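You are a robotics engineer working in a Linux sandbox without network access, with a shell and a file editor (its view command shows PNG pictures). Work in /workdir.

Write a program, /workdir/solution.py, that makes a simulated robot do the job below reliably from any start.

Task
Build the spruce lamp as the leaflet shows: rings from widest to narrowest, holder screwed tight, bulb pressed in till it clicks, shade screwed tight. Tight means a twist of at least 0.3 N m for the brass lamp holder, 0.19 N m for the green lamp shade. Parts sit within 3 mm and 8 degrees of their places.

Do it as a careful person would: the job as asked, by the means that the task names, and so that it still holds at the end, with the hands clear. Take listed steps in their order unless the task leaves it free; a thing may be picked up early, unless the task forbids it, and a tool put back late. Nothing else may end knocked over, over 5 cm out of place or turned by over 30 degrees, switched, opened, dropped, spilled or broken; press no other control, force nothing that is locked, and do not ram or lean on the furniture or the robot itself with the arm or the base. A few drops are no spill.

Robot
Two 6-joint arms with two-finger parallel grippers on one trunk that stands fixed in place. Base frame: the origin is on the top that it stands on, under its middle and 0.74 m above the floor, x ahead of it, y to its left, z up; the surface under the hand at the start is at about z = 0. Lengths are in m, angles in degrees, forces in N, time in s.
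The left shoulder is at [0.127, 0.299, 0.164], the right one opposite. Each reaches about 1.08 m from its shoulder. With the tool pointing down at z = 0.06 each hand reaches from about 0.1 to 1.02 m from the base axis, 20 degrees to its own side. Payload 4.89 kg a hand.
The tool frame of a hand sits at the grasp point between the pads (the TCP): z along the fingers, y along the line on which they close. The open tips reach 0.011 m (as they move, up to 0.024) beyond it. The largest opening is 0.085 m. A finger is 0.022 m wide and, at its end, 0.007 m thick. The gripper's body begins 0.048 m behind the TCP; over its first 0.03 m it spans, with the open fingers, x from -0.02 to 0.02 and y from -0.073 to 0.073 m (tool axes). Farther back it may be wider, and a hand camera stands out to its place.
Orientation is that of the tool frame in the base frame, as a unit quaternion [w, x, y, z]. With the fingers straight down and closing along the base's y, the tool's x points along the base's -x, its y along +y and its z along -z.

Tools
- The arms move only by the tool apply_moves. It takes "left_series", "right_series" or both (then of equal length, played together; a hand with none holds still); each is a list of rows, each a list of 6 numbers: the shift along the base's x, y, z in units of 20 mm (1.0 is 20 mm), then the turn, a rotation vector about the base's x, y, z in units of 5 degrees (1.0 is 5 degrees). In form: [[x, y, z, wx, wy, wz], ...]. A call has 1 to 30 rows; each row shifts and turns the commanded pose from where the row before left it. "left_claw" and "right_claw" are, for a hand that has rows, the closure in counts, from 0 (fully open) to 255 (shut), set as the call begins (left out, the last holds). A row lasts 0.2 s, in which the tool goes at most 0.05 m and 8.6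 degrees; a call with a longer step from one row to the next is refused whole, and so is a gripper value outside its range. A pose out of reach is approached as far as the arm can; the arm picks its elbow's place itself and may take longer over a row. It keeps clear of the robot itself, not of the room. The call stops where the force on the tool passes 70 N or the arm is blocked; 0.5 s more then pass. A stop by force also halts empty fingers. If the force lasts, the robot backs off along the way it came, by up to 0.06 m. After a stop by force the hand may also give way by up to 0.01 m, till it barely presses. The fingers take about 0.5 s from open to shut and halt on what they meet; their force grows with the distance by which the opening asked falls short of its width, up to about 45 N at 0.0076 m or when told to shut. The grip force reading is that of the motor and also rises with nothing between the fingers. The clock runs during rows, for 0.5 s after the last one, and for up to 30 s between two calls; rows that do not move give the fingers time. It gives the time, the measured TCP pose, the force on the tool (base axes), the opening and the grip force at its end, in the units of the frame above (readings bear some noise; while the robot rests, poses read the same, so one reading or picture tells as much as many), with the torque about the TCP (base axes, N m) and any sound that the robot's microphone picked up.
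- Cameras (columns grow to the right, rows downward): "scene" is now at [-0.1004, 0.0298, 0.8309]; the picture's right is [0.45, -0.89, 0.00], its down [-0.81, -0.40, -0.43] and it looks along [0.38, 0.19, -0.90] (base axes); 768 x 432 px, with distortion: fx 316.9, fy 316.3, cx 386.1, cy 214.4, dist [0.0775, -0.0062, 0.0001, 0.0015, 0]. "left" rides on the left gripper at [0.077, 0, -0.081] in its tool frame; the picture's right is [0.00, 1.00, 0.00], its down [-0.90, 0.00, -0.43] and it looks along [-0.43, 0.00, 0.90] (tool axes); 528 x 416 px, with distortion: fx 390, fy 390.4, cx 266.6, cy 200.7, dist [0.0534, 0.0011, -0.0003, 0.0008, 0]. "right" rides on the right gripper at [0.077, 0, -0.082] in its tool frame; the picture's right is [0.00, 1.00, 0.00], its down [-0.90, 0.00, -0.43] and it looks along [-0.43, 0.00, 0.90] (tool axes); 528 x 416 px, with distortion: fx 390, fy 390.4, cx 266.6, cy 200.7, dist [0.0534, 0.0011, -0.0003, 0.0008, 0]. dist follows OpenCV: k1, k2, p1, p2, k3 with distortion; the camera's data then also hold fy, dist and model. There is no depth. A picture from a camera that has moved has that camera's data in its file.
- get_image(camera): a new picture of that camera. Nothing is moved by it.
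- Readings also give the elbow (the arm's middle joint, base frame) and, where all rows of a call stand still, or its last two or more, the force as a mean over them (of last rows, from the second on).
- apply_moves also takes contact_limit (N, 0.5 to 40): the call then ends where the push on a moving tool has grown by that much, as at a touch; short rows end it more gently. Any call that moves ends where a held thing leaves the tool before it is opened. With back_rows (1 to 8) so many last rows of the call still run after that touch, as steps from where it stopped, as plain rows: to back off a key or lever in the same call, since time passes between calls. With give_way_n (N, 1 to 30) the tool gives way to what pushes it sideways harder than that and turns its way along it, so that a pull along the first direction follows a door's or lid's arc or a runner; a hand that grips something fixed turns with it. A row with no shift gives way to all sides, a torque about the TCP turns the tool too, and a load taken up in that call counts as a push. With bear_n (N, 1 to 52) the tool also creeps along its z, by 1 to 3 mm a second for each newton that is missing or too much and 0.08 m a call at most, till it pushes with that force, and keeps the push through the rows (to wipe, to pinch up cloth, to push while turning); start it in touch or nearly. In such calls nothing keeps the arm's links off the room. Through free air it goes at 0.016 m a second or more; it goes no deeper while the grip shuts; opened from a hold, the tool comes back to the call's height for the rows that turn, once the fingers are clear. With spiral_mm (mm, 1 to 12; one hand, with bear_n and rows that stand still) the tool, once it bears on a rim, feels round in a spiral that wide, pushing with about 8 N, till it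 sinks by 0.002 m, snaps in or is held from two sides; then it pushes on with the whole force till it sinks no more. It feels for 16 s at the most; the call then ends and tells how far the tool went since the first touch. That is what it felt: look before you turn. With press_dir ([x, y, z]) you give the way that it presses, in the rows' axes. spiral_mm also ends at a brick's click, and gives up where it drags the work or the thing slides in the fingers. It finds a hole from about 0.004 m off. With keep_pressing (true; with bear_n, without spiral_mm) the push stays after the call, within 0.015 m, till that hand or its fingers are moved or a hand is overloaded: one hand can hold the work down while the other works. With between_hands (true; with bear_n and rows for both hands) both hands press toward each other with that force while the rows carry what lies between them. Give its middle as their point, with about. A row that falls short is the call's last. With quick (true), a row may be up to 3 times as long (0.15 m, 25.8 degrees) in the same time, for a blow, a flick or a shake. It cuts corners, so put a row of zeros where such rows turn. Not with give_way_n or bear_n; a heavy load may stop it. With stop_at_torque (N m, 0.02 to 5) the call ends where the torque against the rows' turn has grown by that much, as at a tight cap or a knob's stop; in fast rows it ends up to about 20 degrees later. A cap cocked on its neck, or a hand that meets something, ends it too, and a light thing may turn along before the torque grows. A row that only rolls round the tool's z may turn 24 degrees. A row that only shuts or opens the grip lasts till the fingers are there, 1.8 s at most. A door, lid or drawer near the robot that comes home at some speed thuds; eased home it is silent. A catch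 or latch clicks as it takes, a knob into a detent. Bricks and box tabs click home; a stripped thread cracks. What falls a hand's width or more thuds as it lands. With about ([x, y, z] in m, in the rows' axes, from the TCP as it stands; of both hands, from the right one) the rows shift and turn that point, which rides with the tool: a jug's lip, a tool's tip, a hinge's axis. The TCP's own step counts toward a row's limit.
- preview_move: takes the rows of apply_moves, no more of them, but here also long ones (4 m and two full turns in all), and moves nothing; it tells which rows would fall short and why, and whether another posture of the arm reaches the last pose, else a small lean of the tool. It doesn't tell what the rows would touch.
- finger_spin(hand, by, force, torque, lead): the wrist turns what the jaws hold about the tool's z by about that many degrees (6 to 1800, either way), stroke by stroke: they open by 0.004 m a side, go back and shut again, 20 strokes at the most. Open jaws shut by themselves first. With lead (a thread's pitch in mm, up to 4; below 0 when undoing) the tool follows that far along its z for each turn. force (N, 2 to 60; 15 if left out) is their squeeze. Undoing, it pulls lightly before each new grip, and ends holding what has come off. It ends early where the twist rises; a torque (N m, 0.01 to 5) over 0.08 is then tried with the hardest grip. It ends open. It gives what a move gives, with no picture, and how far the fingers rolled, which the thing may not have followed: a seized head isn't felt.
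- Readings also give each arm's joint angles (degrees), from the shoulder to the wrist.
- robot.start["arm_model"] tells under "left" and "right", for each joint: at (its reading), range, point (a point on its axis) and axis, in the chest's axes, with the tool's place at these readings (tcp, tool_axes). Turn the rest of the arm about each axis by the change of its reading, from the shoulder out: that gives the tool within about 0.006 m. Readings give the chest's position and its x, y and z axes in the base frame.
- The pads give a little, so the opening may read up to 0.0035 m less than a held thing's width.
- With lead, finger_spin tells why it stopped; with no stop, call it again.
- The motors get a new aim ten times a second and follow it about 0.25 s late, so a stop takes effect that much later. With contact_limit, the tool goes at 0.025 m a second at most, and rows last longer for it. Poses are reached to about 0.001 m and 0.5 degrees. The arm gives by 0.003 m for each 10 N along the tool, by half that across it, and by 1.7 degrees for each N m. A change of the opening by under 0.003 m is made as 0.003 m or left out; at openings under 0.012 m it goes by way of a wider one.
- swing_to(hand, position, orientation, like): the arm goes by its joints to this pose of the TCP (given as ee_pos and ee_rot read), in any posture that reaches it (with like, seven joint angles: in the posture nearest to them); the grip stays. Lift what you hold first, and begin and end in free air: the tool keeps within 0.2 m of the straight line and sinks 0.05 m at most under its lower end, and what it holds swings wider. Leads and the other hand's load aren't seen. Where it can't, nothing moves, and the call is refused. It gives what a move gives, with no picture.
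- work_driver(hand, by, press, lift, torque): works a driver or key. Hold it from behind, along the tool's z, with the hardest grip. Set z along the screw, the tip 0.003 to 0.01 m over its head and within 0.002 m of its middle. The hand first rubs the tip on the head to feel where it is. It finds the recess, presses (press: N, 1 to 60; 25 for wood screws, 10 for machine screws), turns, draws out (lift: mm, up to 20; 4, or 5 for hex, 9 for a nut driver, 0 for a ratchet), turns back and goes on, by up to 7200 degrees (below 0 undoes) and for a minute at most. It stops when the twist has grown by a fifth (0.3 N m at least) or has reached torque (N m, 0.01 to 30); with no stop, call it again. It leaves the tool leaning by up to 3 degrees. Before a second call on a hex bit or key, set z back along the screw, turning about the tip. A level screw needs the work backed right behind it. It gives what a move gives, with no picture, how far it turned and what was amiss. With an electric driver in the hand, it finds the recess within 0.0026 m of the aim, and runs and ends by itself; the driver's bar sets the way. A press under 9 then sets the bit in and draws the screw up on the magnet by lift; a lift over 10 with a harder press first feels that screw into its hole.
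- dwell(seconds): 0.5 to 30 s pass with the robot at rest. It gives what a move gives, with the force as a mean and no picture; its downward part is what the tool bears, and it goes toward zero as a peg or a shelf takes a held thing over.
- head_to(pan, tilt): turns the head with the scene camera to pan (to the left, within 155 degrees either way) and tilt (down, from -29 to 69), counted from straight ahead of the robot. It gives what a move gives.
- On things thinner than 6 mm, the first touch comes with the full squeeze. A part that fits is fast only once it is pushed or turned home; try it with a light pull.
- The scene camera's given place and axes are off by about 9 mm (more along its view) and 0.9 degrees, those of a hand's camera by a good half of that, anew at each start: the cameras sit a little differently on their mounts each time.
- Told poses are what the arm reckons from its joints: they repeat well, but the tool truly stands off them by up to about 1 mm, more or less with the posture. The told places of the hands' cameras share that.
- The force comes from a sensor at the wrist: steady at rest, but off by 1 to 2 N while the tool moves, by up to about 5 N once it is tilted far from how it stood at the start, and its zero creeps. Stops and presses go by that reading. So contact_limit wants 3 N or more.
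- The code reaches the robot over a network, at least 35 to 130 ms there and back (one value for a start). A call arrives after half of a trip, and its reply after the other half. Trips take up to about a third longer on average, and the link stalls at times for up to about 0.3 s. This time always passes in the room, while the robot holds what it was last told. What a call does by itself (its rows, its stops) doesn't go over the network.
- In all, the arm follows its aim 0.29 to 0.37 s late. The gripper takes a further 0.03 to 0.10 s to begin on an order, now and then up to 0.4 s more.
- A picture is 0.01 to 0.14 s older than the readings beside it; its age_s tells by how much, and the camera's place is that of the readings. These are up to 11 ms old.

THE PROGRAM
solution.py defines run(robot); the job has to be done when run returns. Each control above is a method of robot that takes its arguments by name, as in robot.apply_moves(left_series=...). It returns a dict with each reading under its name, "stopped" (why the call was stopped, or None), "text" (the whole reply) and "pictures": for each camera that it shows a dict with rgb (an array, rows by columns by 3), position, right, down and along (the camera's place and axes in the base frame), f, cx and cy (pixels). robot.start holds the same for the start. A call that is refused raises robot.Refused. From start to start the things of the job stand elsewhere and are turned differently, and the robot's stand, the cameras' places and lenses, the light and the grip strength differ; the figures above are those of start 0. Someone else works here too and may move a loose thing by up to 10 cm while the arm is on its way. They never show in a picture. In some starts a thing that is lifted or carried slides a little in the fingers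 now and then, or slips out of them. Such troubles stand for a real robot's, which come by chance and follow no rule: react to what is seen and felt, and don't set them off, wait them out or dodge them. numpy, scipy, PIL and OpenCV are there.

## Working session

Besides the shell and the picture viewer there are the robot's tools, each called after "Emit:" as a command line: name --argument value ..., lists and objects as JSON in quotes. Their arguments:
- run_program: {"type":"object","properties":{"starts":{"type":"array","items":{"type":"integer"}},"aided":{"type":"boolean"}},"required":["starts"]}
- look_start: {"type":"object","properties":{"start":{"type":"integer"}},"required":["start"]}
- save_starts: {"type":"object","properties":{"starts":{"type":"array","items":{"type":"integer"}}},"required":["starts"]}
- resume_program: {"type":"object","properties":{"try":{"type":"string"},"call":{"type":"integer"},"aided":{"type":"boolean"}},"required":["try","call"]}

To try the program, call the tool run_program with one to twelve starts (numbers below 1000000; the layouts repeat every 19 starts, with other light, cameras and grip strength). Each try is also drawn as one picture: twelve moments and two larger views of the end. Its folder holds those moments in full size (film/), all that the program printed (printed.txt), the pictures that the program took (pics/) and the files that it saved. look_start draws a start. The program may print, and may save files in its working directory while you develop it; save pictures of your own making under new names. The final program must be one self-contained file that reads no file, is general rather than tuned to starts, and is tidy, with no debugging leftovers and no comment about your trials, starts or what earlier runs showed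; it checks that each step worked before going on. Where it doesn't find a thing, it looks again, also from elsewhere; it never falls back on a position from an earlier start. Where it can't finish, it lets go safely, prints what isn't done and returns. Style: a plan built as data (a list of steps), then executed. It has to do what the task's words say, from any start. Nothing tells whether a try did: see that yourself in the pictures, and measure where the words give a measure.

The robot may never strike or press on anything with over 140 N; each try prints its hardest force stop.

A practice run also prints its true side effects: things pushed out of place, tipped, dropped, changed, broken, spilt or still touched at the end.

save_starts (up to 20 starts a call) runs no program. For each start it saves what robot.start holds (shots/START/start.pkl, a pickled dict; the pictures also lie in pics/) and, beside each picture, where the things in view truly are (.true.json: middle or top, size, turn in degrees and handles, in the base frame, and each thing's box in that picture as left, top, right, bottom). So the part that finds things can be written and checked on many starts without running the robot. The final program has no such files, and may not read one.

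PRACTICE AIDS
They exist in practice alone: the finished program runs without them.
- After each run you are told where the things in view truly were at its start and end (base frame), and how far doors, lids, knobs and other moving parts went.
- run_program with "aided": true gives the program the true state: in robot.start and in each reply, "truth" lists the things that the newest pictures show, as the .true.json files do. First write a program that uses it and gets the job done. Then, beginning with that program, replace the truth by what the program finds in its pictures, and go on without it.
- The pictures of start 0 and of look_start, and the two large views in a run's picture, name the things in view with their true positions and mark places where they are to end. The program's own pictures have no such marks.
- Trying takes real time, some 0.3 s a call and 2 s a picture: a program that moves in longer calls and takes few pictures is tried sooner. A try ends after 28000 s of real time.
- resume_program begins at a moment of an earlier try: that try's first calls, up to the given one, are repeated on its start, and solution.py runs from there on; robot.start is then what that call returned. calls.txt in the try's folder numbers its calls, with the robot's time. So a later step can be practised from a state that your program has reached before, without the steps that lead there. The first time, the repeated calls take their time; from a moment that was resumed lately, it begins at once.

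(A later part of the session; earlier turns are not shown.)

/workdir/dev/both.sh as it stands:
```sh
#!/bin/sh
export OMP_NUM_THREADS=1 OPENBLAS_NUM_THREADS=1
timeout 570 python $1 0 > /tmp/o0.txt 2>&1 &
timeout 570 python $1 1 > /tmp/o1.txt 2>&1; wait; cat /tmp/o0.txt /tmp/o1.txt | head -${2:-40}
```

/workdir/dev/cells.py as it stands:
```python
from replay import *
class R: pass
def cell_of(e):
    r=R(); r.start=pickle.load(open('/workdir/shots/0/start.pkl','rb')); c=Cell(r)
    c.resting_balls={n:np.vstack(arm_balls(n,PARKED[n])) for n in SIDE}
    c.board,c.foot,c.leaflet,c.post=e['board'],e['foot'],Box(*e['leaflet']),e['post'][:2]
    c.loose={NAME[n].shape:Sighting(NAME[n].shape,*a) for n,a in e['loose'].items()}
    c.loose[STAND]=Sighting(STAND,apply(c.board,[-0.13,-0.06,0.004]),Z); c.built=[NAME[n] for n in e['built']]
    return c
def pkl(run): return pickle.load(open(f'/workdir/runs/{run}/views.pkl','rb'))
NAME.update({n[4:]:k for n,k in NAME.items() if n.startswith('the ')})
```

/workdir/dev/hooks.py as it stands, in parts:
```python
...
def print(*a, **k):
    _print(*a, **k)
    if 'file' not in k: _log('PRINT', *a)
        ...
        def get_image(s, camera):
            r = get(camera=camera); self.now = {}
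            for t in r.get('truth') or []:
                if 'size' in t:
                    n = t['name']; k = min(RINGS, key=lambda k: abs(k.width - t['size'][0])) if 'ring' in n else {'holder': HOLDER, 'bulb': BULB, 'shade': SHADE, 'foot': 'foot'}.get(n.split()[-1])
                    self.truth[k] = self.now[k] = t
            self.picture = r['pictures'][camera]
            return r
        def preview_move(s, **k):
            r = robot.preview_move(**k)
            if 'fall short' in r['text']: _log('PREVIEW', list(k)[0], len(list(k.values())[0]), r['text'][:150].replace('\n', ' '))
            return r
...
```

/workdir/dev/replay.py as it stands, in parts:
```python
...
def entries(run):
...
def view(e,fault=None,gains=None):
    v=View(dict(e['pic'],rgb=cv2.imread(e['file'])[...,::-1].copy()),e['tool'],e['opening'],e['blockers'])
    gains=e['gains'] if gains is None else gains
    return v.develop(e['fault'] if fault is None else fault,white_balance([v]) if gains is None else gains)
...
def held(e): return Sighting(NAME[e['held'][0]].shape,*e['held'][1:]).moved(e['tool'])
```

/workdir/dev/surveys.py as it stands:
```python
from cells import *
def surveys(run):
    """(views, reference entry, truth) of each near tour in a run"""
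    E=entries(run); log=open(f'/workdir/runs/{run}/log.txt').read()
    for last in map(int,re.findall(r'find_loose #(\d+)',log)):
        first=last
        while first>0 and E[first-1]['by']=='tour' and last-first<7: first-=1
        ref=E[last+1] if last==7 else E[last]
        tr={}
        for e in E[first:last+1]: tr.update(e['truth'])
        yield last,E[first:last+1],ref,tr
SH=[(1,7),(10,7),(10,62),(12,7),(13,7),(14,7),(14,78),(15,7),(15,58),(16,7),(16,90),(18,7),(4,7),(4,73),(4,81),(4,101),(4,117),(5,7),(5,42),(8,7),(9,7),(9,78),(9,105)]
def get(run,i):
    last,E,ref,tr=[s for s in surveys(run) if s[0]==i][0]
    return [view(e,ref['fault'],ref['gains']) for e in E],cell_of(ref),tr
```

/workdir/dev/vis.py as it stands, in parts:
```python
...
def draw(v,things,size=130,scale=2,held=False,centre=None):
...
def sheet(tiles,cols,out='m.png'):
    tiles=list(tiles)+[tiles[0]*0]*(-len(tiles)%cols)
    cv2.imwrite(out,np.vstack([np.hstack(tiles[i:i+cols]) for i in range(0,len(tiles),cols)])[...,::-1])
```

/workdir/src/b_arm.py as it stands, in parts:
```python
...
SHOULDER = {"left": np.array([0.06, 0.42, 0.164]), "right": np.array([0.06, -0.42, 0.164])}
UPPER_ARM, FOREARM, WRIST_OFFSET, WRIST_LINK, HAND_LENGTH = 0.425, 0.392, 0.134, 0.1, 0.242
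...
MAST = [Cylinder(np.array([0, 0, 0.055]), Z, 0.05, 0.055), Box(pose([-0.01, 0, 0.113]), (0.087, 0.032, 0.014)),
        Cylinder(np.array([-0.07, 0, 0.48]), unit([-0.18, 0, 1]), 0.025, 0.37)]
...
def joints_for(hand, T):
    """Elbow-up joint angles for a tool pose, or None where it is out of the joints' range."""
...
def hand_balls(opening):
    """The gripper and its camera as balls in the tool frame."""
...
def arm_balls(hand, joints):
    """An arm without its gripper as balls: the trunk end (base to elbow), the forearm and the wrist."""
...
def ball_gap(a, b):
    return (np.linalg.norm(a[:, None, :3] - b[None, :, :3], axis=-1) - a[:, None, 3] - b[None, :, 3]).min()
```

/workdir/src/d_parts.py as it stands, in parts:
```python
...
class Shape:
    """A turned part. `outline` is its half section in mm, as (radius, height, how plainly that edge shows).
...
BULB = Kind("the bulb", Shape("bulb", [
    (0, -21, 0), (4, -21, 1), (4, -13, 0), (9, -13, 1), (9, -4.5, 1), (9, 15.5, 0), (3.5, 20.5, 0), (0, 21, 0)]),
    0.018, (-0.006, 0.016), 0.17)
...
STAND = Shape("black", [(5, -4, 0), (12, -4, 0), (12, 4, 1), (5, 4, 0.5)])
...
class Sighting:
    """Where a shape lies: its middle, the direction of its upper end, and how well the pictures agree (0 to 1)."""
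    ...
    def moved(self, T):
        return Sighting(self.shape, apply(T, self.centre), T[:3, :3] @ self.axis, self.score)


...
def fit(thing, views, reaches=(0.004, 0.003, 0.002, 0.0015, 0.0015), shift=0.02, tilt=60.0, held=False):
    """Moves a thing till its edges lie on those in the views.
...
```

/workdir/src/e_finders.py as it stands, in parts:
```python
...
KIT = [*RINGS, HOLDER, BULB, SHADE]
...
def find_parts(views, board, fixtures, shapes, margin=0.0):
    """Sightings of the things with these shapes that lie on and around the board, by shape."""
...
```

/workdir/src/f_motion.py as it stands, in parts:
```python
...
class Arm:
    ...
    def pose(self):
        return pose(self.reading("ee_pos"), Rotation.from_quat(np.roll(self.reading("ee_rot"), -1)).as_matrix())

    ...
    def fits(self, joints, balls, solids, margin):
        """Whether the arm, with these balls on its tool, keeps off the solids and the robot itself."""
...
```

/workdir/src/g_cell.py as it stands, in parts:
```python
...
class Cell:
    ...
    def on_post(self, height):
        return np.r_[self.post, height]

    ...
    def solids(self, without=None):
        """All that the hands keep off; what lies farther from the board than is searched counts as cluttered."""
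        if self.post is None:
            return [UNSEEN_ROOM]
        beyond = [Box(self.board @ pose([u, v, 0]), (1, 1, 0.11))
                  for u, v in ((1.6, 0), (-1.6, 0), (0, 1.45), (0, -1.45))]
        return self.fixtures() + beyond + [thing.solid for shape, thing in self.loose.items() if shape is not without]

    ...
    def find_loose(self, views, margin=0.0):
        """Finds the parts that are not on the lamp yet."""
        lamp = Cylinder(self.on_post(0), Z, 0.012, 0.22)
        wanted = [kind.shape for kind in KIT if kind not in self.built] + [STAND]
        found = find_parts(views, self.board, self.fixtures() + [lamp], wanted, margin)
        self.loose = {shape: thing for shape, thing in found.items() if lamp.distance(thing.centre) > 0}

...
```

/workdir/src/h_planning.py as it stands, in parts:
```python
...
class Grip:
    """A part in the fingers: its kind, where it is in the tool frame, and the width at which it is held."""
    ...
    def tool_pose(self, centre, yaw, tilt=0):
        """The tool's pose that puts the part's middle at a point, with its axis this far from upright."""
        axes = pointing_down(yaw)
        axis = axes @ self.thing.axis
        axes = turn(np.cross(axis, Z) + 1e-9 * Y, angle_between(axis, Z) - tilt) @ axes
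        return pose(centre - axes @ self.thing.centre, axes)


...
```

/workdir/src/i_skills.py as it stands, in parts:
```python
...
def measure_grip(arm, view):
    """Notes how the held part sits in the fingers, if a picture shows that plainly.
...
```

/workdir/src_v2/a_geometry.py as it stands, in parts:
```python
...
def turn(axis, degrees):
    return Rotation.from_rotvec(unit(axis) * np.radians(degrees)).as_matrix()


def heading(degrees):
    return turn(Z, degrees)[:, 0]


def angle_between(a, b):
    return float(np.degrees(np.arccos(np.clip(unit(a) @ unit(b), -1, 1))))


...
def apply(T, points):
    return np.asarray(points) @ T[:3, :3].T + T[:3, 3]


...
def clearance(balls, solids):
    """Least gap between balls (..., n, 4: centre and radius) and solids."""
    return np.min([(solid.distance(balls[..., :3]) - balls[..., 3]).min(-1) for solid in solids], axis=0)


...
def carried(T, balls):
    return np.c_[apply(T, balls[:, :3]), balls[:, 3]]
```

View /workdir/runs/019_start3/film.png

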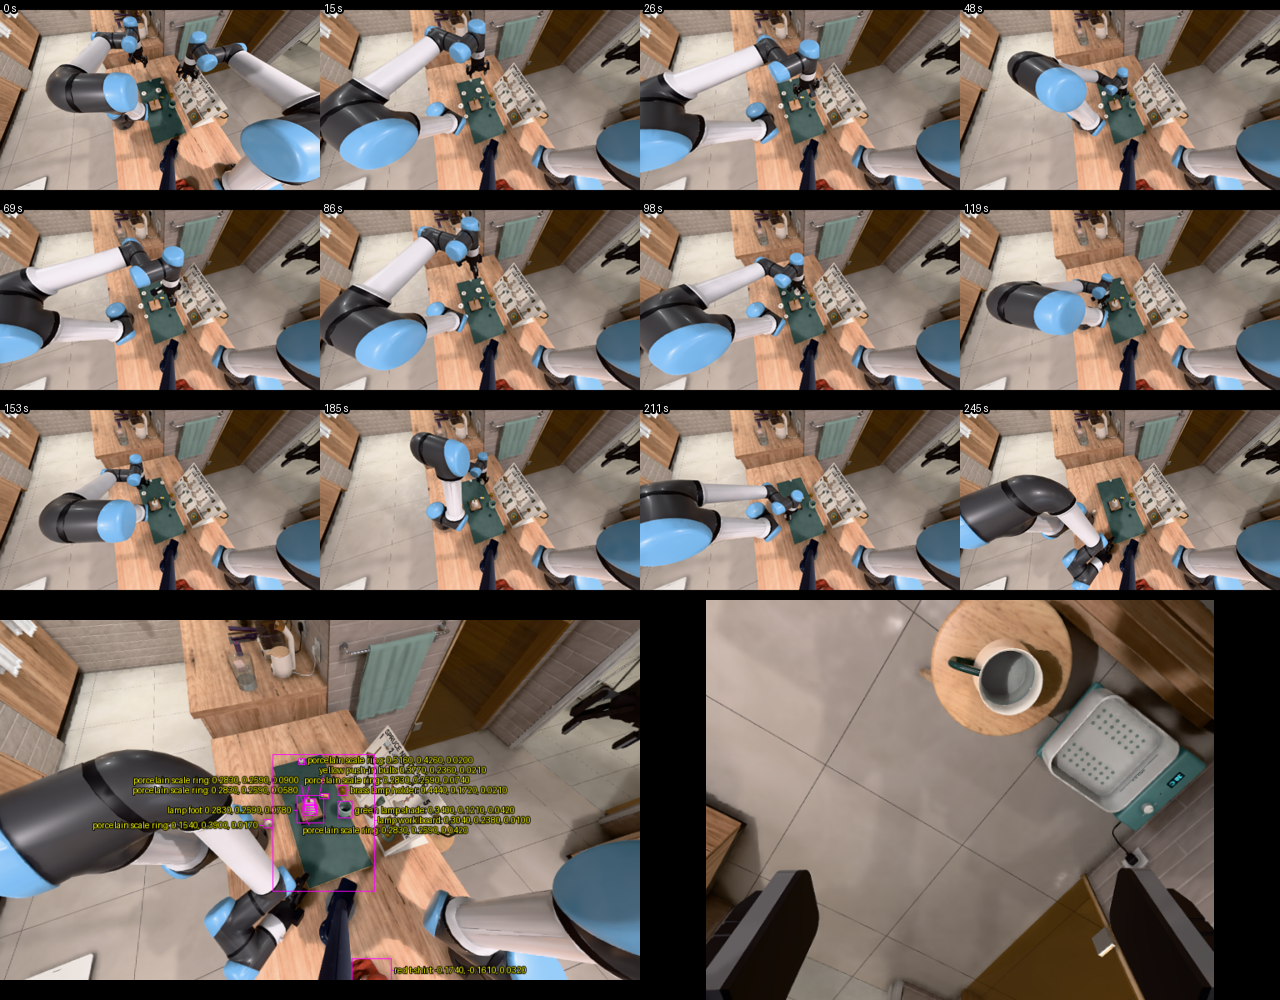

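```bash
cd /workdir; cp solution.py /tmp/sol019.py; cat > solution.py <<'E'
def run(robot):
    def show(r): print(r['clock'], r['left_ee_pos'], r['left_ee_rot'], r['left_joint angles'], r['left_force'], r.get('stopped'))
    print(robot.start['text'][:200]); show(robot.start)
    for i in range(4):
        r = robot.apply_moves(left_series=[[0.0] * 6]); show(r)
        if r['stopped']: break
E
cd dev; cat > t.py <<'E'
from cells import *
e=pkl('019_start3')[-1]; c=cell_of(e); print(e['by'],e['clock'],joints_for('left',e['tool']))
arm=c.arms['left']; rng=np.random.default_rng(3); A=e['tool']; p=A[:3,3]*.8+c.on_post(0)*.2; p[2]=.12
for _ in range(12):
    T=pose(p,turn(heading(rng.uniform(0,360)),85)@A[:3,:3]); q=joints_for('left',T)
    print(p*1000,q,angle_between(T[:3,2],-Z).__round__(),arm.fits(q,hand_balls(.033),c.solids(),.01),np.hypot(*(T[:3,3]-HAND_LENGTH*T[:3,2]-SHOULDER['left'])[:2]).round(3)); p[2]+=.002
E
python t.py | head -20
```

```text
pick 214.9 [ 23.7 -31.2 147.   97.8  99.2 -26.8]
[186.9 268.5 120. ] [ 35.4  37.3 115.5  46.8 110.3  13.1] 105 False 0.431
[186.9 268.5 122. ] [ 14.7  31.7 119.   51.9  94.7 -47. ] 99 False 0.421
[186.9 268.5 124. ] [ 75.3   1.4 145.4  84.4 154.4  81.6] 78 True 0.303
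[186.9 268.5 126. ] None 65 False 0.055
[186.9 268.5 128. ] [ 34.3  36.3 115.4  45.7 109.4   9.8] 105 False 0.431
[186.9 268.5 130. ] [ -32.3   -2.6  143.4   65.1   75.2 -111.1] 76 False 0.286
[186.9 268.5 132. ] [ -52.3  -20.4  151.7   60.5   75.9 -126.4] 71 False 0.224
[186.9 268.5 134. ] [ 26.   34.6 116.   46.2 102.7 -16.7] 104 False 0.43
[186.9 268.5 136. ] None 71 False 0.214
[186.9 268.5 138. ] [ 31.9  35.  115.4  44.6 107.4   1.9] 105 False 0.431
[186.9 268.5 140. ] [-18.8   6.7 135.6  61.3  78.  -98.4] 81 False 0.333
[186.9 268.5 142. ] [ -80.2  -47.   156.3   41.1   86.  -143.7] 68 False 0.165
```

Emit:
resume_program --try "019_start3" --call 156

```text
start 3: the program ran to its end; ended at 223 s after 4 calls; force stops 0; side effects: lp ring4 is still touched; picture: runs/020_start3/film.png
truly, at the start (base frame, m): porcelain scale ring middle [0.439, 0.3, 0.02], turned -160.0 degrees; porcelain scale ring middle [0.349, 0.407, 0.02], turned 25.0 degrees; porcelain scale ring middle [0.54, 0.309, 0.02], turned -37.0 degrees; porcelain scale ring middle [0.516, 0.426, 0.02], turned 25.0 degrees; brass lamp holder middle [0.444, 0.172, 0.021], turned -172.0 degrees; yellow push-in bulb middle [0.381, 0.237, 0.021], turned -162.0 degrees; green lamp shade middle [0.34, 0.121, 0.042], turned -125.0 degrees; lamp leaflet middle [0.452, -0.019, 0.133], turned -136.0 degrees; lamp work board middle [0.304, 0.238, 0.01], turned -135.0 degrees; lamp foot middle [0.283, 0.259, 0.078], turned -135.0 degrees
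truly, at the end (base frame, m): porcelain scale ring middle [0.283, 0.259, 0.042], turned 179.0 degrees; porcelain scale ring middle [0.283, 0.259, 0.058], turned 60.0 degrees; porcelain scale ring middle [0.283, 0.259, 0.074], turned -7.0 degrees; porcelain scale ring middle [0.283, 0.259, 0.09], turned -52.0 degrees; porcelain scale ring middle [0.516, 0.426, 0.02], turned 25.0 degrees; brass lamp holder middle [0.444, 0.172, 0.021], turned -173.0 degrees; yellow push-in bulb middle [0.377, 0.236, 0.021], turned -161.0 degrees; green lamp shade middle [0.34, 0.121, 0.042], turned -125.0 degrees; lamp foot middle [0.283, 0.259, 0.078], turned -135.0 degrees; lamp work board middle [0.304, 0.238, 0.01], turned -135.0 degrees; lamp leaflet middle [0.452, -0.019, 0.133], turned -136.0 degrees
clock: 219.0
left_ee_pos: [0.1869, 0.2682, 0.1233]
left_ee_rot: [0.359, 0.235, 0.737, 0.522]
left_force: [-1.8, 0.9, -1.3]
left_ft_torque: [0.0, -0.2, -0.2]
left_gripper_width: 0.0321
left_grasp_force
219.0 [0.1869, 0.2682, 0.1233] [0.359, 0.235, 0.737, 0.522] [75.3, 1.7, 0.0, 145.3, 84.2, 154.4, 81.8] [-1.8, 0.9, -1.3] None
219.9 [0.1868, 0.2682, 0.1233] [0.359, 0.236, 0.737, 0.522] [75.3, 1.7, 0.0, 145.3, 84.2, 154.4, 81.8] [-1.4, 1.1, -1.3] None
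220.8 [0.1868, 0.2682, 0.1233] [0.359, 0.236, 0.737, 0.522] [75.3, 1.7, 0.0, 145.3, 84.2, 154.4, 81.8] [-1.5, 1.0, -1.2] None
221.7 [0.1868, 0.2682, 0.1233] [0.359, 0.236, 0.737, 0.522] [75.3, 1.7, 0.0, 145.3, 84.2, 154.4, 81.8] [-1.4, 1.2, -1.1] None
222.6 [0.1868, 0.2682, 0.1233] [0.359, 0.236, 0.737, 0.522] [75.3, 1.7, 0.0, 145.3, 84.2, 154.4, 81.8] [-1.4, 1.1, -1.3] None
```

```bash
cd /workdir; cat > solution.py <<'E'
def run(robot):
    def show(r): print(r['clock'], r['left_ee_pos'], r['left_joint angles'], r['left_force'], r['left_gripper_width'], str(r.get('stopped'))[:130], r.get('heard'))
    S = [[0.0] * 6]
    for n, claw in ((3, 120), (1, 255), (1, 0)):
        r = robot.apply_moves(left_series=S * n, left_claw=claw); show(r); robot.get_image(camera='left')
        if r['stopped']: break
E
grep -n "" runs/019_start3/log.txt | sed -n '/approach left ring 5/,/CHAOS/p' | cut -c1-200
```

```text
41: 207.1 approach left ring 5 lean 20 in hand [-0.   0.  20.4] [19.6 -0. ] spare 16
42: 213.0 send set_opening ['left_claw']   p [163.3 271.   39. ] roll -27 F [-0.8 -0.2 -0.4] Tz -0.06 w 0.0321
43: 214.9 measure_grip #37 ring 5 in hand [-0.6  0.5 20.3] [20.2  0. ] tilt 0.6 score 0.69 err [ 0.4  0.3 -0.3] true tilt 0
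44: 219.0 CHAOS drop 5 [187.1 268.1 123.4] 78.63394772670497
```

Emit:
resume_program --try "019_start3" --call 156

```text
start 3: the program ran to its end; ended at 226 s after 6 calls; force stops 1, the hardest at 397 N; side effects: none; picture: runs/021_start3/film.png
truly, at the start (base frame, m): porcelain scale ring middle [0.439, 0.3, 0.02], turned -160.0 degrees; porcelain scale ring middle [0.349, 0.407, 0.02], turned 25.0 degrees; porcelain scale ring middle [0.54, 0.309, 0.02], turned -37.0 degrees; porcelain scale ring middle [0.516, 0.426, 0.02], turned 25.0 degrees; brass lamp holder middle [0.444, 0.172, 0.021], turned -172.0 degrees; yellow push-in bulb middle [0.381, 0.237, 0.021], turned -162.0 degrees; green lamp shade middle [0.34, 0.121, 0.042], turned -125.0 degrees; lamp leaflet middle [0.452, -0.019, 0.133], turned -136.0 degrees; lamp work board middle [0.304, 0.238, 0.01], turned -135.0 degrees; lamp foot middle [0.283, 0.259, 0.078], turned -135.0 degrees
truly, at the end (base frame, m): porcelain scale ring middle [0.283, 0.259, 0.042], turned 179.0 degrees; porcelain scale ring middle [0.283, 0.259, 0.058], turned 60.0 degrees; porcelain scale ring middle [0.283, 0.259, 0.074], turned -7.0 degrees; porcelain scale ring middle [0.283, 0.259, 0.09], turned -52.0 degrees; porcelain scale ring middle [0.516, 0.426, 0.02], turned 25.0 degrees; brass lamp holder middle [0.444, 0.172, 0.021], turned -173.0 degrees; yellow push-in bulb middle [0.377, 0.236, 0.021], turned -161.0 degrees; green lamp shade middle [0.34, 0.121, 0.042], turned -125.0 degrees; lamp foot middle [0.283, 0.259, 0.078], turned -135.0 degrees; lamp work board middle [0.304, 0.238, 0.01], turned -135.0 degrees; lamp leaflet middle [0.452, -0.019, 0.133], turned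 -136.0 degrees
220.5 [0.1868, 0.2682, 0.1233] [75.3, 1.7, 0.0, 145.3, 84.3, 154.4, 81.8] [-1.5, 0.9, -0.8] 0.0452 None None
222.3 [0.1868, 0.2682, 0.1233] [75.3, 1.7, 0.0, 145.3, 84.3, 154.4, 81.8] [-1.3, 1.0, -1.4] 0.0 None None
225.6 [0.1697, 0.2717, 0.0869] [85.8, 6.2, 0.0, 160.2, 118.4, 164.1, 84.0] [142.3, 98.4, -239.5] 0.0664 stopped in row 1 (left hand): the force on the tool passed its limit at 397 N (the readings are from after the stop); the commande None
```

```bash
cd /workdir/dev; cat > t.py <<'E'
from cells import *
def gaps(q,w,hand='left'):
    tr,fo,wr=arm_balls(hand,q); tool=carried(tool_pose(hand,q),hand_balls(w))
    return 1000*np.array([ball_gap(tool,tr),ball_gap(tool,fo),ball_gap(wr,tr),clearance(np.vstack([tool,wr,fo]),MAST),clearance(tool,MAST)])
q=np.array([75.3,1.7,145.3,84.3,154.4,81.8])
for w in (0,.033,.045,.085): print(w,gaps(q,w))
print(np.vstack(arm_balls('left',q)[2])[:,:3]*1000)
A=[]
for r in sorted(glob.glob('/workdir/runs/01[69]_*')):
    for e in pkl(os.path.basename(r)):
        q=joints_for('left',e['tool'])
        if q is not None and e['by']!='tour': A.append([*q,*gaps(q,.085)])
A=np.array(A); print(len(A)); print(np.percentile(A,[0,1,5,50,95,99,100],axis=0))
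E
python t.py | head -40
```

```text
0 [ 69.2  36.1 124.6  45.9 100.7]
0.033 [ 69.2  36.1 124.6  45.9 100.7]
0.045 [ 69.2  36.1 124.6  45.9 100.7]
0.085 [ 69.2  36.1 124.6  45.9 100.7]
[[130.  204.6 260.1]
 [ 94.4 195.3 260.1]
 [ 58.9 185.9 260.1]
 [ 23.3 176.6 260.1]
 [-12.2 167.3 260.1]
 [-14.6 176.2 277.8]
 [-11.1 162.9 251.2]
 [ -7.6 149.5 224.5]
 [ -4.1 136.2 197.9]
 [ -0.6 122.9 171.2]
 [-16.1 110.9 175.2]
 [  7.1 128.9 169.2]
 [ 30.4 146.9 163.3]
 [ 53.6 164.9 157.3]]
1214
[[ -64.5  -57.6   84.7   32.8   30.4 -169.1   26.3   77.4   71.    13.6   13.6]
 [ -44.7  -53.5   90.7   38.8   72.4 -162.4   43.8   85.8   97.9   25.    25. ]
 [ -24.6  -44.4  104.3   78.9   86.1  -45.7   77.5   94.8  115.5   74.2   75.3]
 [   5.4  -22.   132.5  104.6   90.    -1.8  174.9  103.2  181.8  291.5  295.2]
 [  51.8   18.8  145.6  129.3   98.3   55.   327.4  107.1  271.1  413.9  491.8]
 [  74.3   31.2  148.6  136.6  104.2  126.4  367.2  119.9  283.6  468.5  582.3]
 [  93.3   45.2  154.1  211.3  112.2  167.1  410.4  147.4  285.7  535.   680.2]]
```

```bash
cd /workdir; ls runs/021_start3/pics runs/021_start3/film | tr '\n' ' '; python - <<'E'
import cv2,glob,numpy as np
F=sorted(glob.glob('/workdir/runs/021_start3/pics/*left.png'))[-3:]
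a=np.hstack([cv2.resize(cv2.imread(f),(400,315)) for f in F])
G=sorted(glob.glob('/workdir/runs/021_start3/film/*'))[:12]
im=[cv2.imread(f) for f in G]
b=np.hstack([cv2.resize(i[60:420,160:520],(400,400)) for i in (im[6],im[9],im[11])])
cv2.imwrite('/workdir/m.png',np.vstack([a,b]))
E
```

```text
runs/021_start3/film: 00_215s.png 01_215s.png 02_215s.png 03_215s.png 04_215s.png 05_215s.png 06_226s.png 07_226s.png 08_226s.png 09_226s.png 10_226s.png 11_226s.png  runs/021_start3/pics: 186_left.json 186_left.png 188_left.json 188_left.png 190_left.json 190_left.png 
```

View /workdir/m.png

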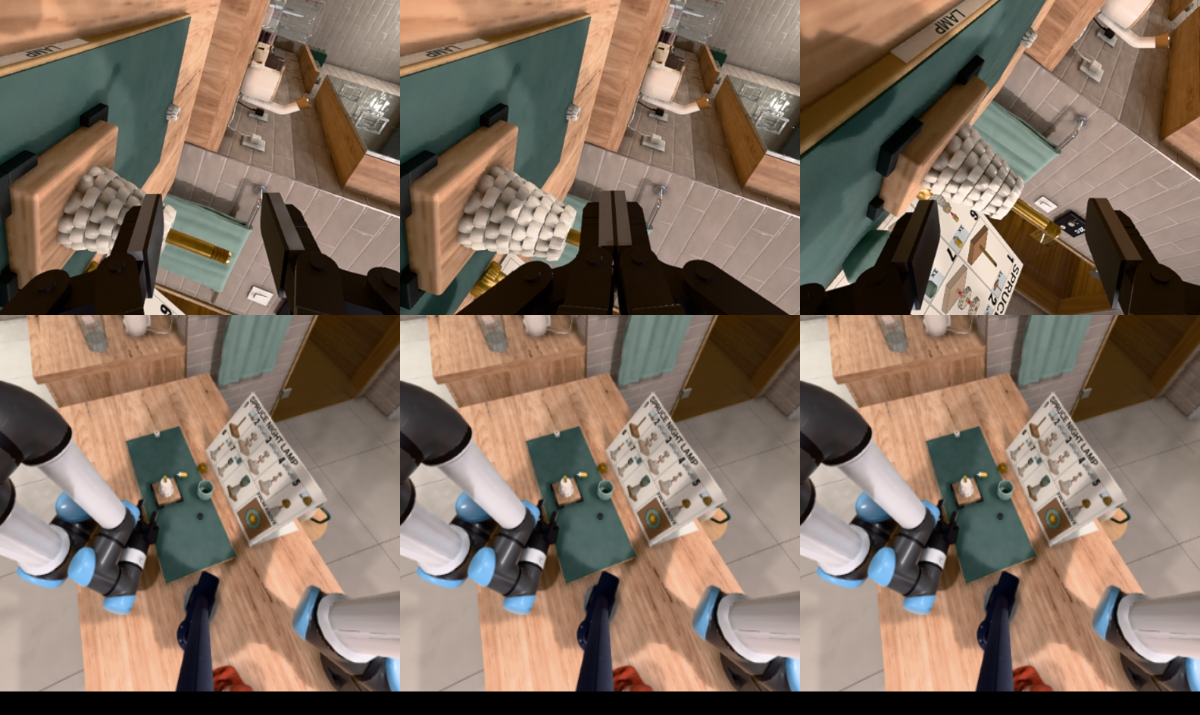

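```bash
cd /workdir; cat > solution.py <<'E'
import re
def run(robot):
    def show(r): print(r['left_ee_pos'], r['left_joint angles'], r['left_gripper_width'], str(r.get('stopped'))[:30])
    S = [[0.0] * 6]
    for claw in (120, 80, 40, 20, 0):
        r = robot.apply_moves(left_series=S, left_claw=claw); show(r)
        if r['stopped'] or abs(r['left_joint angles'][0] - 75.3) > 1: break
        out = []
        for k in range(6):
            for s in (1, -1):
                row = [0.0] * 6; row[k] = s * (0.15 if k < 3 else 0.2)
                t = robot.preview_move(left_series=[row] * 20)['text']
                m = re.search(r'fall short: row (\d+).*?: (.*?);', t)
                if m: out.append(f"{'xyzabc'[k]}{s:+d}:{m.group(1)} {m.group(2)[-12:]}")
        print('  ', '; '.join(out))
E
cd dev; cat > t.py <<'E'
from cells import *
q=np.array([75.3,1.7,145.3,84.3,154.4,81.8])
tr,fo,wr=arm_balls('left',q)
for w in (.045,.085):
    b=hand_balls(w); tool=carried(tool_pose('left',q),b)
    for nm,m in (('finger',(b[:,2]>-.066)),('cam',b[:,0]>.045),('brk',b[:,0]<-.04),('body',(abs(b[:,0])<.001)&(b[:,2]<-.066))):
        print(w,nm,1000*np.array([ball_gap(tool[m],tr),ball_gap(tool[m],fo)]))
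E
python t.py | head -40
```

```text
0.045 finger [109.2  38.4]
0.045 cam [69.2 82.4]
0.045 brk [180.1  52.8]
0.045 body [113.5  36.1]
0.085 finger [104.3  36.1]
0.085 cam [69.2 82.4]
0.085 brk [180.1  52.8]
0.085 body [113.5  36.1]
```

Emit:
resume_program --try "019_start3" --call 156

```text
start 3: the program ran to its end; ended at 229 s after 40 calls; force stops 1, the hardest at 691 N; side effects: lp foot is still touched; picture: runs/022_start3/film.png
truly, at the start (base frame, m): porcelain scale ring middle [0.439, 0.3, 0.02], turned -160.0 degrees; porcelain scale ring middle [0.349, 0.407, 0.02], turned 25.0 degrees; porcelain scale ring middle [0.54, 0.309, 0.02], turned -37.0 degrees; porcelain scale ring middle [0.516, 0.426, 0.02], turned 25.0 degrees; brass lamp holder middle [0.444, 0.172, 0.021], turned -172.0 degrees; yellow push-in bulb middle [0.381, 0.237, 0.021], turned -162.0 degrees; green lamp shade middle [0.34, 0.121, 0.042], turned -125.0 degrees; lamp leaflet middle [0.452, -0.019, 0.133], turned -136.0 degrees; lamp work board middle [0.304, 0.238, 0.01], turned -135.0 degrees; lamp foot middle [0.283, 0.259, 0.078], turned -135.0 degrees
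truly, at the end (base frame, m): 
[0.1868, 0.2682, 0.1233] [75.3, 1.7, 0.0, 145.3, 84.3, 154.4, 81.8] 0.0452 None
   x+1:3 robot's body; y+1:9 robot's body; y-1:17 robot's body
[0.1868, 0.2682, 0.1233] [75.3, 1.7, 0.0, 145.3, 84.3, 154.4, 81.8] 0.058 None
   x+1:2 robot's body; y+1:3 robot's body; y-1:17 robot's body; z-1:8 robot's body
[0.1868, 0.2682, 0.1233] [75.3, 1.7, 0.0, 145.3, 84.3, 154.4, 81.8] 0.072 None
   x+1:1 robot's body; y+1:2 robot's body; y-1:17 robot's body; z-1:3 robot's body
[0.2133, 0.2773, 0.0776] [66.8, 3.7, 0.0, 159.6, 140.2, 154.5, 38.4] 0.0756 stopped in row 1 (left hand):
```

```bash
cd /workdir; for n in 0 7; do grep -B2 -A1 "PRINT.*slipped" runs/019_start$n/log.txt | grep -v "None$" | cut -c1-175; done | head -44; cd dev; cat > t.py <<'E'
from cells import *
T=[]
for run in ('019_start2','019_start4','019_start10','019_start14','019_start17','019_start7'):
  E=entries(run)
  H=[e for e in E if e['held'] and e['held'][0]=='the bulb'][-3:]
  for e in H:
    v=view(e); th=held(H[1] if e is not H[0] else e).moved(e['tool']@np.linalg.inv((H[1] if e is not H[0] else e)['tool'])); T.append(draw(v,[th],170,1.5))
sheet(T,6)
E
python t.py | head
```

```text
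  97.0 CHAOS drop 1 [295.8 277.6 178.3] 0.11464048273796469
  97.0 thud
  99.7 PRINT put ring 1 on the post: ring 1 slipped out of the fingers
 128.4 find_loose #26 fault [ 1.4 -2.   1.9] 1 0.81 e0.4 | 2 0.81 e0.4 | 3 0.84 e1.0 t26/24 | 4 0.81 e0.5 | 5 0.78 e0.2 | 6 0.80 e0.4 | holder 0.74 e0.1 | bulb 0.80 e1.2 t90/9
--
 163.5 approach left ring 2 lean 0 in hand [ 0.  -0.  15.6] [-0.  0.] spare 16
 169.3 send set_opening ['left_claw']   p [94.6 91.  35.6] roll -2 F [ 0.5 -0.3  0.7] Tz 0.01 w 0.0522
 170.9 PRINT put ring 2 on the post: ring 2 slipped out of the fingers
 198.7 find_loose #40 fault [ 1.4 -2.   1.9] 2 0.80 e0.2 | 3 0.84 e0.9 t25/24 | 4 0.78 e0.4 | 5 0.79 e0.7 | 6 0.82 e0.6 | holder 0.72 e0.3 | bulb 0.83 e1.4 t90/90 | shade 0.70
--
 330.2 CHAOS drop 6 [353.4 336.  200. ] 0.22914557944232697
 330.2 thud
 332.8 PRINT put ring 6 on the post: ring 6 slipped out of the fingers
 358.5 find_loose #70 fault [ 1.4 -2.   1.9] 6 0.80 e0.5 | holder 0.72 e0.1 | bulb 0.76 e1.2 t90/90 | shade 0.70 e1.3
--
 394.3 send set_opening ['left_claw']   p [317.1 114.7  38.2] roll 2 F [0.1 0.1 0.3] Tz 0.01 w 0.0399
 395.9 measure_grip #77 the holder in hand [-0.1 -0.  12.8] [-0.8 -0.3] tilt 0.9 score 0.75 err [ 0.2 -0.3 -0.5] true tilt 0
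 397.6 PRINT put the holder on the post: the holder slipped out of the fingers
 422.3 find_loose #85 fault [ 1.4 -2.   1.9] holder 0.72 e0.4 | bulb 0.82 e1.2 t89/90 | shade 0.69 e1.2
--
 532.7 CHAOS drop bulb [273.4 141.9 200.3] 9.570735827188983
 532.7 thud
 535.3 PRINT put the bulb in the holder: the bulb slipped out of the fingers
 558.7 find_loose #102 fault [ 1.4 -2.   1.9] bulb 0.84 e0.9 t90/90 | shade 0.69 e1.2
  53.1 send set_opening ['left_claw']   p [588.3 388.9  27.7] roll 54 F [-0.4 -0.6 -0.1] Tz -0.01 w 0.0581
  55.1 measure_grip #9 ring 1 in hand [-0.7 -0.3 13. ] [-0.6 -0.1] tilt 18.1 score 0.75 err [ 0.3  0.9 -1.4] true tilt 18
  57.1 PRINT put ring 1 on the post: ring 1 slipped out of the fingers
  85.3 find_loose #17 fault [ 2.6 -1.2 -6.9] 1 0.71 e0.2 | 2 0.70 e0.6 t25/24 | 3 0.75 e0.8 t34/32 | 4 0.69 e0.0 | 5 0.72 e0.3 | 6 0.68 e0.5 | holder 0.70 e0.7 | bulb 0.78 e1.
--
 123.9 approach left ring 2 lean 8 in hand [-0.   0.  15.6] [19.6 -0. ] spare 16
 130.1 send set_opening ['left_claw']   p [ 12.8 159.7  33.1] roll 17 F [0.5 0.5 0. ] Tz 0.02 w 0.0524
 131.7 PRINT put ring 2 on the post: ring 2 slipped out of the fingers
 162.7 find_loose #31 fault [ 2.6 -1.2 -6.9] 2 0.74 e1.2 t26/25 | 3 0.73 e1.0 t36/32 | 4 0.72 e0.2 | 5 0.72 e0.4 | 6 0.73 e0.6 | holder 0.74 e0.5 | bulb 0.76 e1.4 t89/90 | sha
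--
 215.4 measure_grip #39 ring 3 in hand [-4.3  0.2 26. ] [ 2.1 -3.3] tilt 3.6 score 0.74 err [-0.5  0.1 -0.2] true tilt 5
 217.6 measure_grip #40 ring 3 in hand [-4.5  0.3 26.3] [ 2.2 -3. ] tilt 0.4 score 0.75 err [ 0.1  0.4 -0.1] true tilt 3
 224.6 PRINT put ring 3 on the post: ring 3 slipped out of the fingers
 256.6 find_loose #48 fault [ 2.6 -1.2 -6.9] 3 MISSING ([0.277, 0.258, 0.074], 0) | 4 0.72 e0.3 t3/0 | 5 0.72 e0.3 | 6 0.67 e0.7 | holder 0.70 e0.6 | bulb 0.75 e1.4 t90/90 | s
--
 282.1 CHAOS drop 4 [440.4 271.7 138.3] 107.61166817136376
 282.1 thud
 285.1 PRINT put ring 4 on the post: ring 4 slipped out of the fingers
 313.3 find_loose #59 fault [ 2.6 -1.2 -6.9] 4 0.69 e98.6 t179/0 | 5 0.71 e0.4 | 6 0.71 e0.7 | holder 0.75 e0.7 | bulb 0.78 e1.5 t90/90 | shade 0.62 e1.1 t51/50
--
```

View /workdir/m.png

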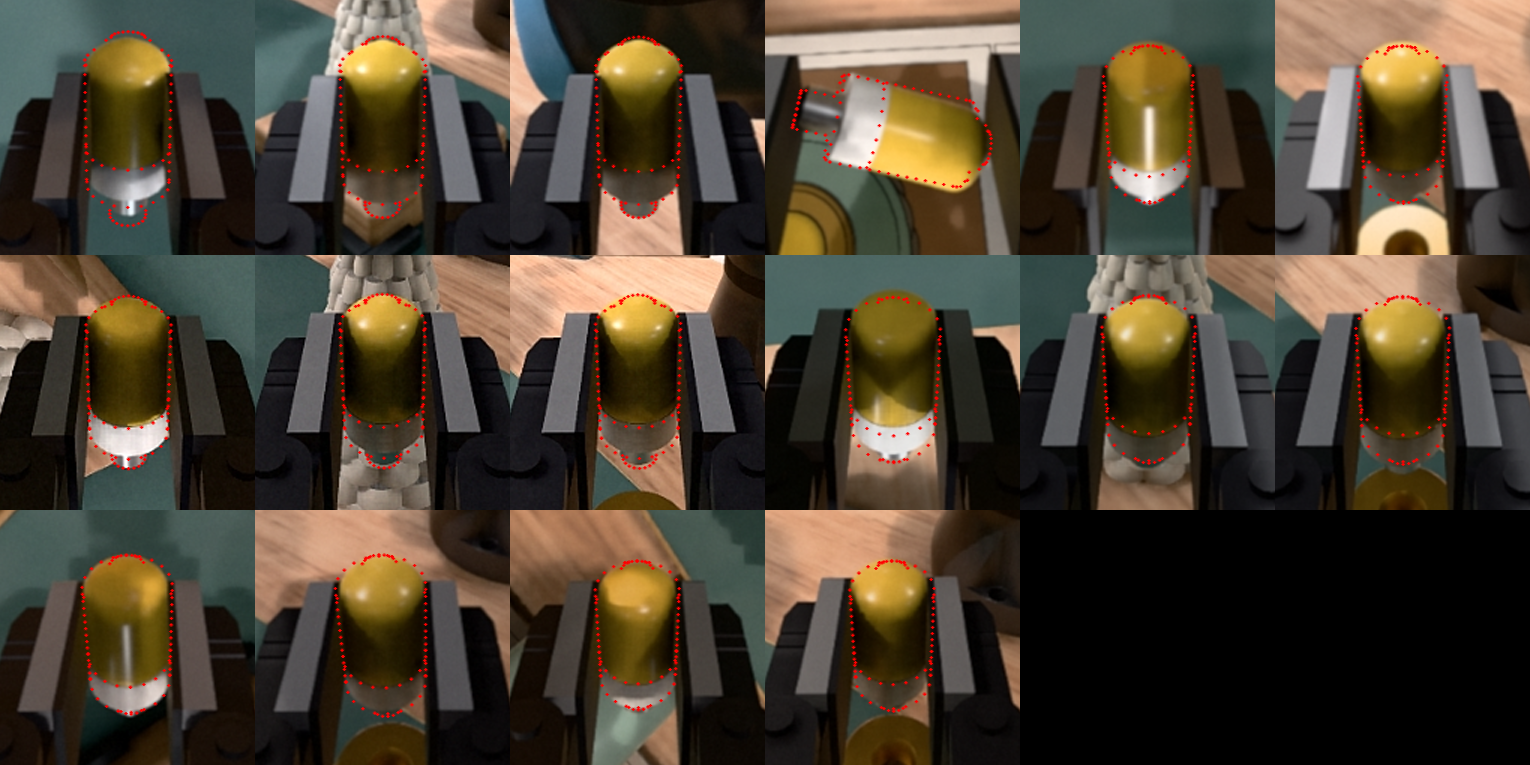

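```bash
cd /workdir; sed -n '/CHAOS drop 3/,/CHAOS drop shade/p' runs/019_start6/log.txt | grep -E "CHAOS|PRINT|find_loose|approach|set_down|PREVIEW" | sed -E 's/fault \[[^]]*\]//; s/\| bulb.*//' | cut -c1-190 | head -60
```

```text
 112.7 CHAOS drop 3 [285.3 292.2 190. ] 29.672405232450693
 115.6 PRINT put ring 3 on the post: ring 3 slipped out of the fingers
 142.2 find_loose #27  3 0.72 e0.4 t34/34 | 4 0.73 e0.2 | 5 MISSING ([0.399, 0.32, 0.02], 0) | 6 0.73 e0.3 | holder 0.70 e0.6 t38/37 
 150.2 approach left ring 3 lean 16 in hand [ 0.   0.  11.8] [19.6 -0. ] spare 16
 179.8 approach left ring 4 lean 0 in hand [ 0.   0.  17.7] [-0. -0.] spare 16
 261.1 find_loose #55  5 0.72 e0.4 | 6 MISSING ([0.392, 0.408, 0.02], 0) | holder 0.71 e0.7 t39/37 
 271.0 approach left ring 5 lean 0 in hand [ 0.  -0.  18.4] [-0. -0.] spare 16
 351.8 find_loose #78  6 MISSING ([0.392, 0.408, 0.02], 0) | holder 0.71 e0.5 t38/37 
 351.8 PRINT put ring 6 on the post: ring 6 is not found
 380.1 find_loose #86  6 0.74 e0.4 | holder 0.74 e0.6 t38/37 
 386.4 approach left ring 6 lean 0 in hand [ 0.  0. 19.] [ 0. -0.] spare 16
 411.9 approach left the holder lean 23 in hand [-2.1  0.  12. ] [-19.6   0. ] spare 16
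 422.1 CHAOS drop holder [299.5 229.3 200. ] 23.14865245190979
 424.9 PRINT put the holder on the post: the holder slipped out of the fingers
 450.3 find_loose #101  holder 0.76 e0.9 t143/140 
 450.3 approach none
 458.6 approach left the holder lean 40 in hand [-11.2   0.   22.6] [-49.6   0. ] spare 16
 477.7 set_down p [434.2 422.7  86. ] lean 46
 501.4 find_loose #111  holder 0.75 e2.3 t171/180 
 501.4 approach none
 519.3 approach left the holder lean 51 in hand [ 5.2  0.  15.6] [49.6  0. ] spare 16
 539.5 set_down p [484.1 356.2  67.9] lean 62
 565.6 find_loose #121  holder 0.74 e0.9 t174/180 
 565.6 approach none
 578.0 approach left the holder lean 54 in hand [ 8.2  0.  22.6] [49.6  0. ] spare 16
 597.7 set_down p [485.5 373.9  73.4] lean 59
 624.0 find_loose #131  holder 0.73 e1.2 t176/180 
 624.0 approach none
 637.4 approach left the holder lean 47 in hand [ 4.6  0.  16.5] [43.9  0. ] spare 16
 658.1 set_down p [483.7 373.6  67.8] lean 60
 684.7 find_loose #141  holder 0.75 e2.0 t173/180 
 684.7 PRINT put the holder on the post: the holder does not come to lie well
 710.5 find_loose #149  holder 0.73 e1.0 t177/180 
 710.5 approach none
 722.3 approach left the holder lean 47 in hand [ 4.6  0.  16.5] [43.9  0. ] spare 16
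 742.3 set_down p [481.7 371.5  67.6] lean 61
 768.6 find_loose #159  holder 0.73 e0.7 t177/180 
 768.6 approach none
 782.2 approach left the holder lean 48 in hand [ 4.6  0.  16.5] [43.9  0. ] spare 16
 802.2 set_down p [480.9 373.   68.8] lean 61
 828.4 find_loose #169  holder 0.74 e1.5 t174/180 
 828.4 approach none
 841.4 approach left the holder lean 55 in hand [ 8.2  0.  22.6] [49.6  0. ] spare 16
 861.3 set_down p [492.1 374.9  56.8] lean 70
 887.4 find_loose #179  holder 0.75 e0.6 
 893.0 approach left the holder lean 0 in hand [ 0.   0.  11.6] [-0.  0.] spare 16
1002.5 approach left the bulb lean 10 in hand [-4.9 -0.  20.3] [56.4  0. ] spare 16
1049.0 approach left the shade lean 0 in hand [-0.   0.  21.9] [-0.  0.] spare 16
1061.3 CHAOS drop shade [297.4 145.7 122.5] 85.0673175005619
```

```bash
cd /workdir/dev; cat > t.py <<'E'
from cells import *
GL=Shape("yellow",[(0,-4.5,0),(9,-4.5,1),(9,15.5,0),(3.5,20.5,0),(0,21,0)])
runs=[os.path.basename(r) for r in sorted(glob.glob('/workdir/runs/01[69]_*'))]
for run in runs[int(sys.argv[1])::2]:
    E=entries(run)
    for i,e in enumerate(E[:-2]):
        if e['by']=='pick' and e['held'] and e['held'][0]=='the bulb' and E[i+2]['by']=='lower_onto_lamp':
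            V=[view(x) for x in E[i:i+3]]; tr=[apply(np.linalg.inv(x['tool']),x['truth']['the bulb']['centre']) for x in E[i:i+3] if 'the bulb' in x['truth']]
            s=f"{run[1:3]}_{run[9:]} t{tr[-1][::2]*1000 if tr else ''} "
            for sh in (BULB.shape,GL):
                a=R(); a.held=Grip(BULB,Sighting(sh,*e['held'][1:]),.018); sc=[]
                for v in V: a.held.thing.score=0; measure_grip(a,v); sc.append(round(a.held.thing.score*100))
                s+=f"| {sc} {a.held.thing.centre[::2]*1000} {np.degrees(np.arctan2(*a.held.thing.axis[::2])-np.arctan2(*e['held'][2][::2])):.0f} "
            print(s)
E
./both.sh t.py | cut -c1-200
```

```text
16_1 t[-5.5 20.3] | [58, 0, 37] [-5.7 20.4] -1 | [70, 50, 70] [-5.8 19.7] -5 
16_12 t[-2.2 20.8] | [66, 0, 47] [-1.9 21.9] 1 | [72, 56, 61] [-2.4 22.2] 1 
16_14 t[-3.4 21.4] | [65, 0, 45] [-3.3 22.5] 2 | [66, 65, 69] [ 0.3 12.1] -25 
16_8 t[-5.9 21. ] | [46, 0, 35] [-5.2 20.7] -1 | [62, 62, 67] [-5.9 21.1] -4 
19_0 t[-4.5 22.8] | [60, 0, 43] [-4.2 21.7] -0 | [71, 72, 69] [ 0.2 11. ] -30 
19_11 t[-7.5 21.4] | [58, 45, 46] [-7.8 14.3] 11 | [68, 51, 58] [-6.5 20.3] -0 
19_14 t[-6.8 20. ] | [62, 0, 0] [-5.9 21.2] -2 | [70, 65, 68] [-7.6 20.8] -10 
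19_2 t[-4.8 24.8] | [69, 35, 44] [-10.8  22. ] 33 | [79, 67, 67] [-1.8 15.6] -19 
19_10 t[-7.4 22. ] | [66, 0, 46] [-6.7 22.6] 0 | [69, 70, 68] [-7.3 20. ] -27 
19_12 t[-2.2 21.9] | [51, 0, 47] [-1.7 21.7] 2 | [72, 59, 70] [ 0.6 13.4] -24 
19_6 t[-5.6 22.8] | [66, 0, 47] [-3.9 21.3] 1 | [67, 60, 61] [-4.4 21.8] -0 
```

```bash
cd /workdir/dev; cat > t.py <<'E'
from surveys import *
G=find_parts.__globals__; idf=G['identify']; fr=G['fit_resting']; NM={k.shape:k.name[-4:] for k in KIT}; NM[STAND]='stand'
def spy(seed,*a):
    r=idf(seed,*a); print('  seed',seed*1000,r and f"{NM[r.shape]} {r.score:.2f} {r.centre*1000} t{angle_between(r.axis,Z):.0f}"); return r
G['identify']=spy
i=(27,78)[int(sys.argv[1])]
if i==27: V,c,tr=get('019_start6',27); c.find_loose(V)
else:
    E=entries('019_start6'); f=78
    while E[f-1]['by']=='tour': f-=1
    c=cell_of(E[78]); c.find_loose([view(e) for e in E[f:79]],0.25)
print('--')
E
./both.sh t.py 70 | cut -c1-200
```

```text
  seed [304.   88.7  45. ] hade 0.71 [310.1  92.1  42. ] t0
  seed [ 5.4  2.9 18. ] None
  seed [ 10.7 -30.9  18. ] None
  seed [34.8 12.3 18. ] None
  seed [-18.3  12.7  18. ] None
  seed [ 27.1 -13.4  18. ] None
  seed [-41.7  14.1  18. ] None
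  seed [13.3 20.1 18. ] None
  seed [ -6.6 -23.   18. ] None
  seed [34.1 33.5 18. ] None
  seed [ 15.4 -47.8  18. ] None
  seed [-10.4  30.   18. ] None
  seed [-26.3 -70.3  18. ] None
  seed [-54.7 -43.6  18. ] None
  seed [  3.5 -73.6  18. ] None
  seed [-27.2 -40.6  18. ] None
  seed [245.9 114.4  18. ] stand 0.53 [244.3 114.1  16. ] t0
  seed [372.5 139.6  22. ] lder 0.70 [373.1 136.2  22.5] t38
  seed [212.7  92.2  22. ] bulb 0.79 [205.9  94.5  21. ] t90
  seed [386.2 312.   22. ] ng 3 0.72 [378.  305.8  31.4] t34
  seed [542.1 346.6  22. ] ng 4 0.73 [544.9 345.9  20. ] t0
  seed [389.5 407.6  22. ] ng 6 0.73 [391.8 407.9  20. ] t0
  seed [402.7 325.2  22. ] ng 3 0.30 [392.4 316.7  20. ] t0
  seed [496.  192.3  22. ] None
  seed [469.3 163.9  22. ] None
  seed [444.7 137.6  22. ] None
  seed [395.4  85.2  22. ] None
  seed [420.1 111.4  22. ] None
  seed [522.6 225.   22. ] None
  seed [366.7  54.5  22. ] None
  seed [-39.9  24.8  10. ] None
  seed [344.2  26.3  22. ] None
  seed [294.9 -26.2  22. ] None
  seed [321.6   2.2  22. ] None
  seed [272.3 -50.3  22. ] None
  seed [-8.7 44.9 22. ] ng 5 0.33 [-11.9  42.9  28.8] t89
  seed [ 313.2 -133.9   22. ] None
  seed [510.4 207.6  22. ] None
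  seed [381.   69.9  22. ] None
  seed [483.7 179.2  22. ] None
  seed [539.2 238.2  22. ] None
  seed [621.2 194.1  10. ] None
  seed [21.1 41.6 22. ] None
  seed [457.  150.8  22. ] None
--
  seed [303.9  94.3  45. ] hade 0.73 [310.1  92.1  42. ] t0
  seed [-167.3  -39.3   18. ] None
  seed [-195.   -38.1   18. ] None
  seed [-65.6 -36.1  18. ] None
  seed [-33.7 -37.3  18. ] None
  seed [-133.4  -38.3   18. ] None
  seed [  2.3 -34.   18. ] None
  seed [-103.7  -37.3   18. ] None
  seed [-60.1  -8.4  18. ] None
  seed [ 16.4 -10.2  18. ] None
  seed [30.2 22.  18. ] None
  seed [-7.  -8.8 18. ] None
  seed [-84.6 -38.9  18. ] None
  seed [-38.7 -12.   18. ] None
  seed [-181.7  -54.7   18. ] None
  seed [-180.6  -22.8   18. ] None
  seed [-16.9 -32.5  18. ] None
  seed [-152.2  -49.5   18. ] None
  seed [-89.9  -5.1  18. ] None
  seed [-211.8  -42.9   18. ] None
  seed [45.4 11.9 18. ] stand 0.23 [46.2 14.5 21.3] t91
  seed [-152.8  -28.3   18. ] None
  seed [-115.3   -5.9   18. ] None
  seed [17.9  8.9 18. ] None
  seed [ 19.1 -29.2  18. ] None
```

```bash
cd /workdir/dev; cat > t.py <<'E'
from cells import *
T=[]
for run in ('019_start4','019_start14'):
  E=entries(run)
  e=[e for e in E if e['held'] and e['held'][0]=='the bulb'][0]
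  v=view(e); th=fit(held(e),[v],shift=(.002,.002,.0003),tilt=3,held=True); print(th.score); v.rgb=np.uint8(255*(v.rgb/255.)**.7); T.append(draw(v,[th],170,3))
e=[e for e in entries('019_start10') if e['held'] and e['held'][0]=='the bulb'][-3]
v=view(e); th=fit(held(e),[v],shift=(.001,.001,.0003),tilt=1,held=True); T.append(draw(v,[th],170,3))
sheet(T,3)
E
python t.py | head
```

```text
0.5108944631092942
0.6187457237798193
```

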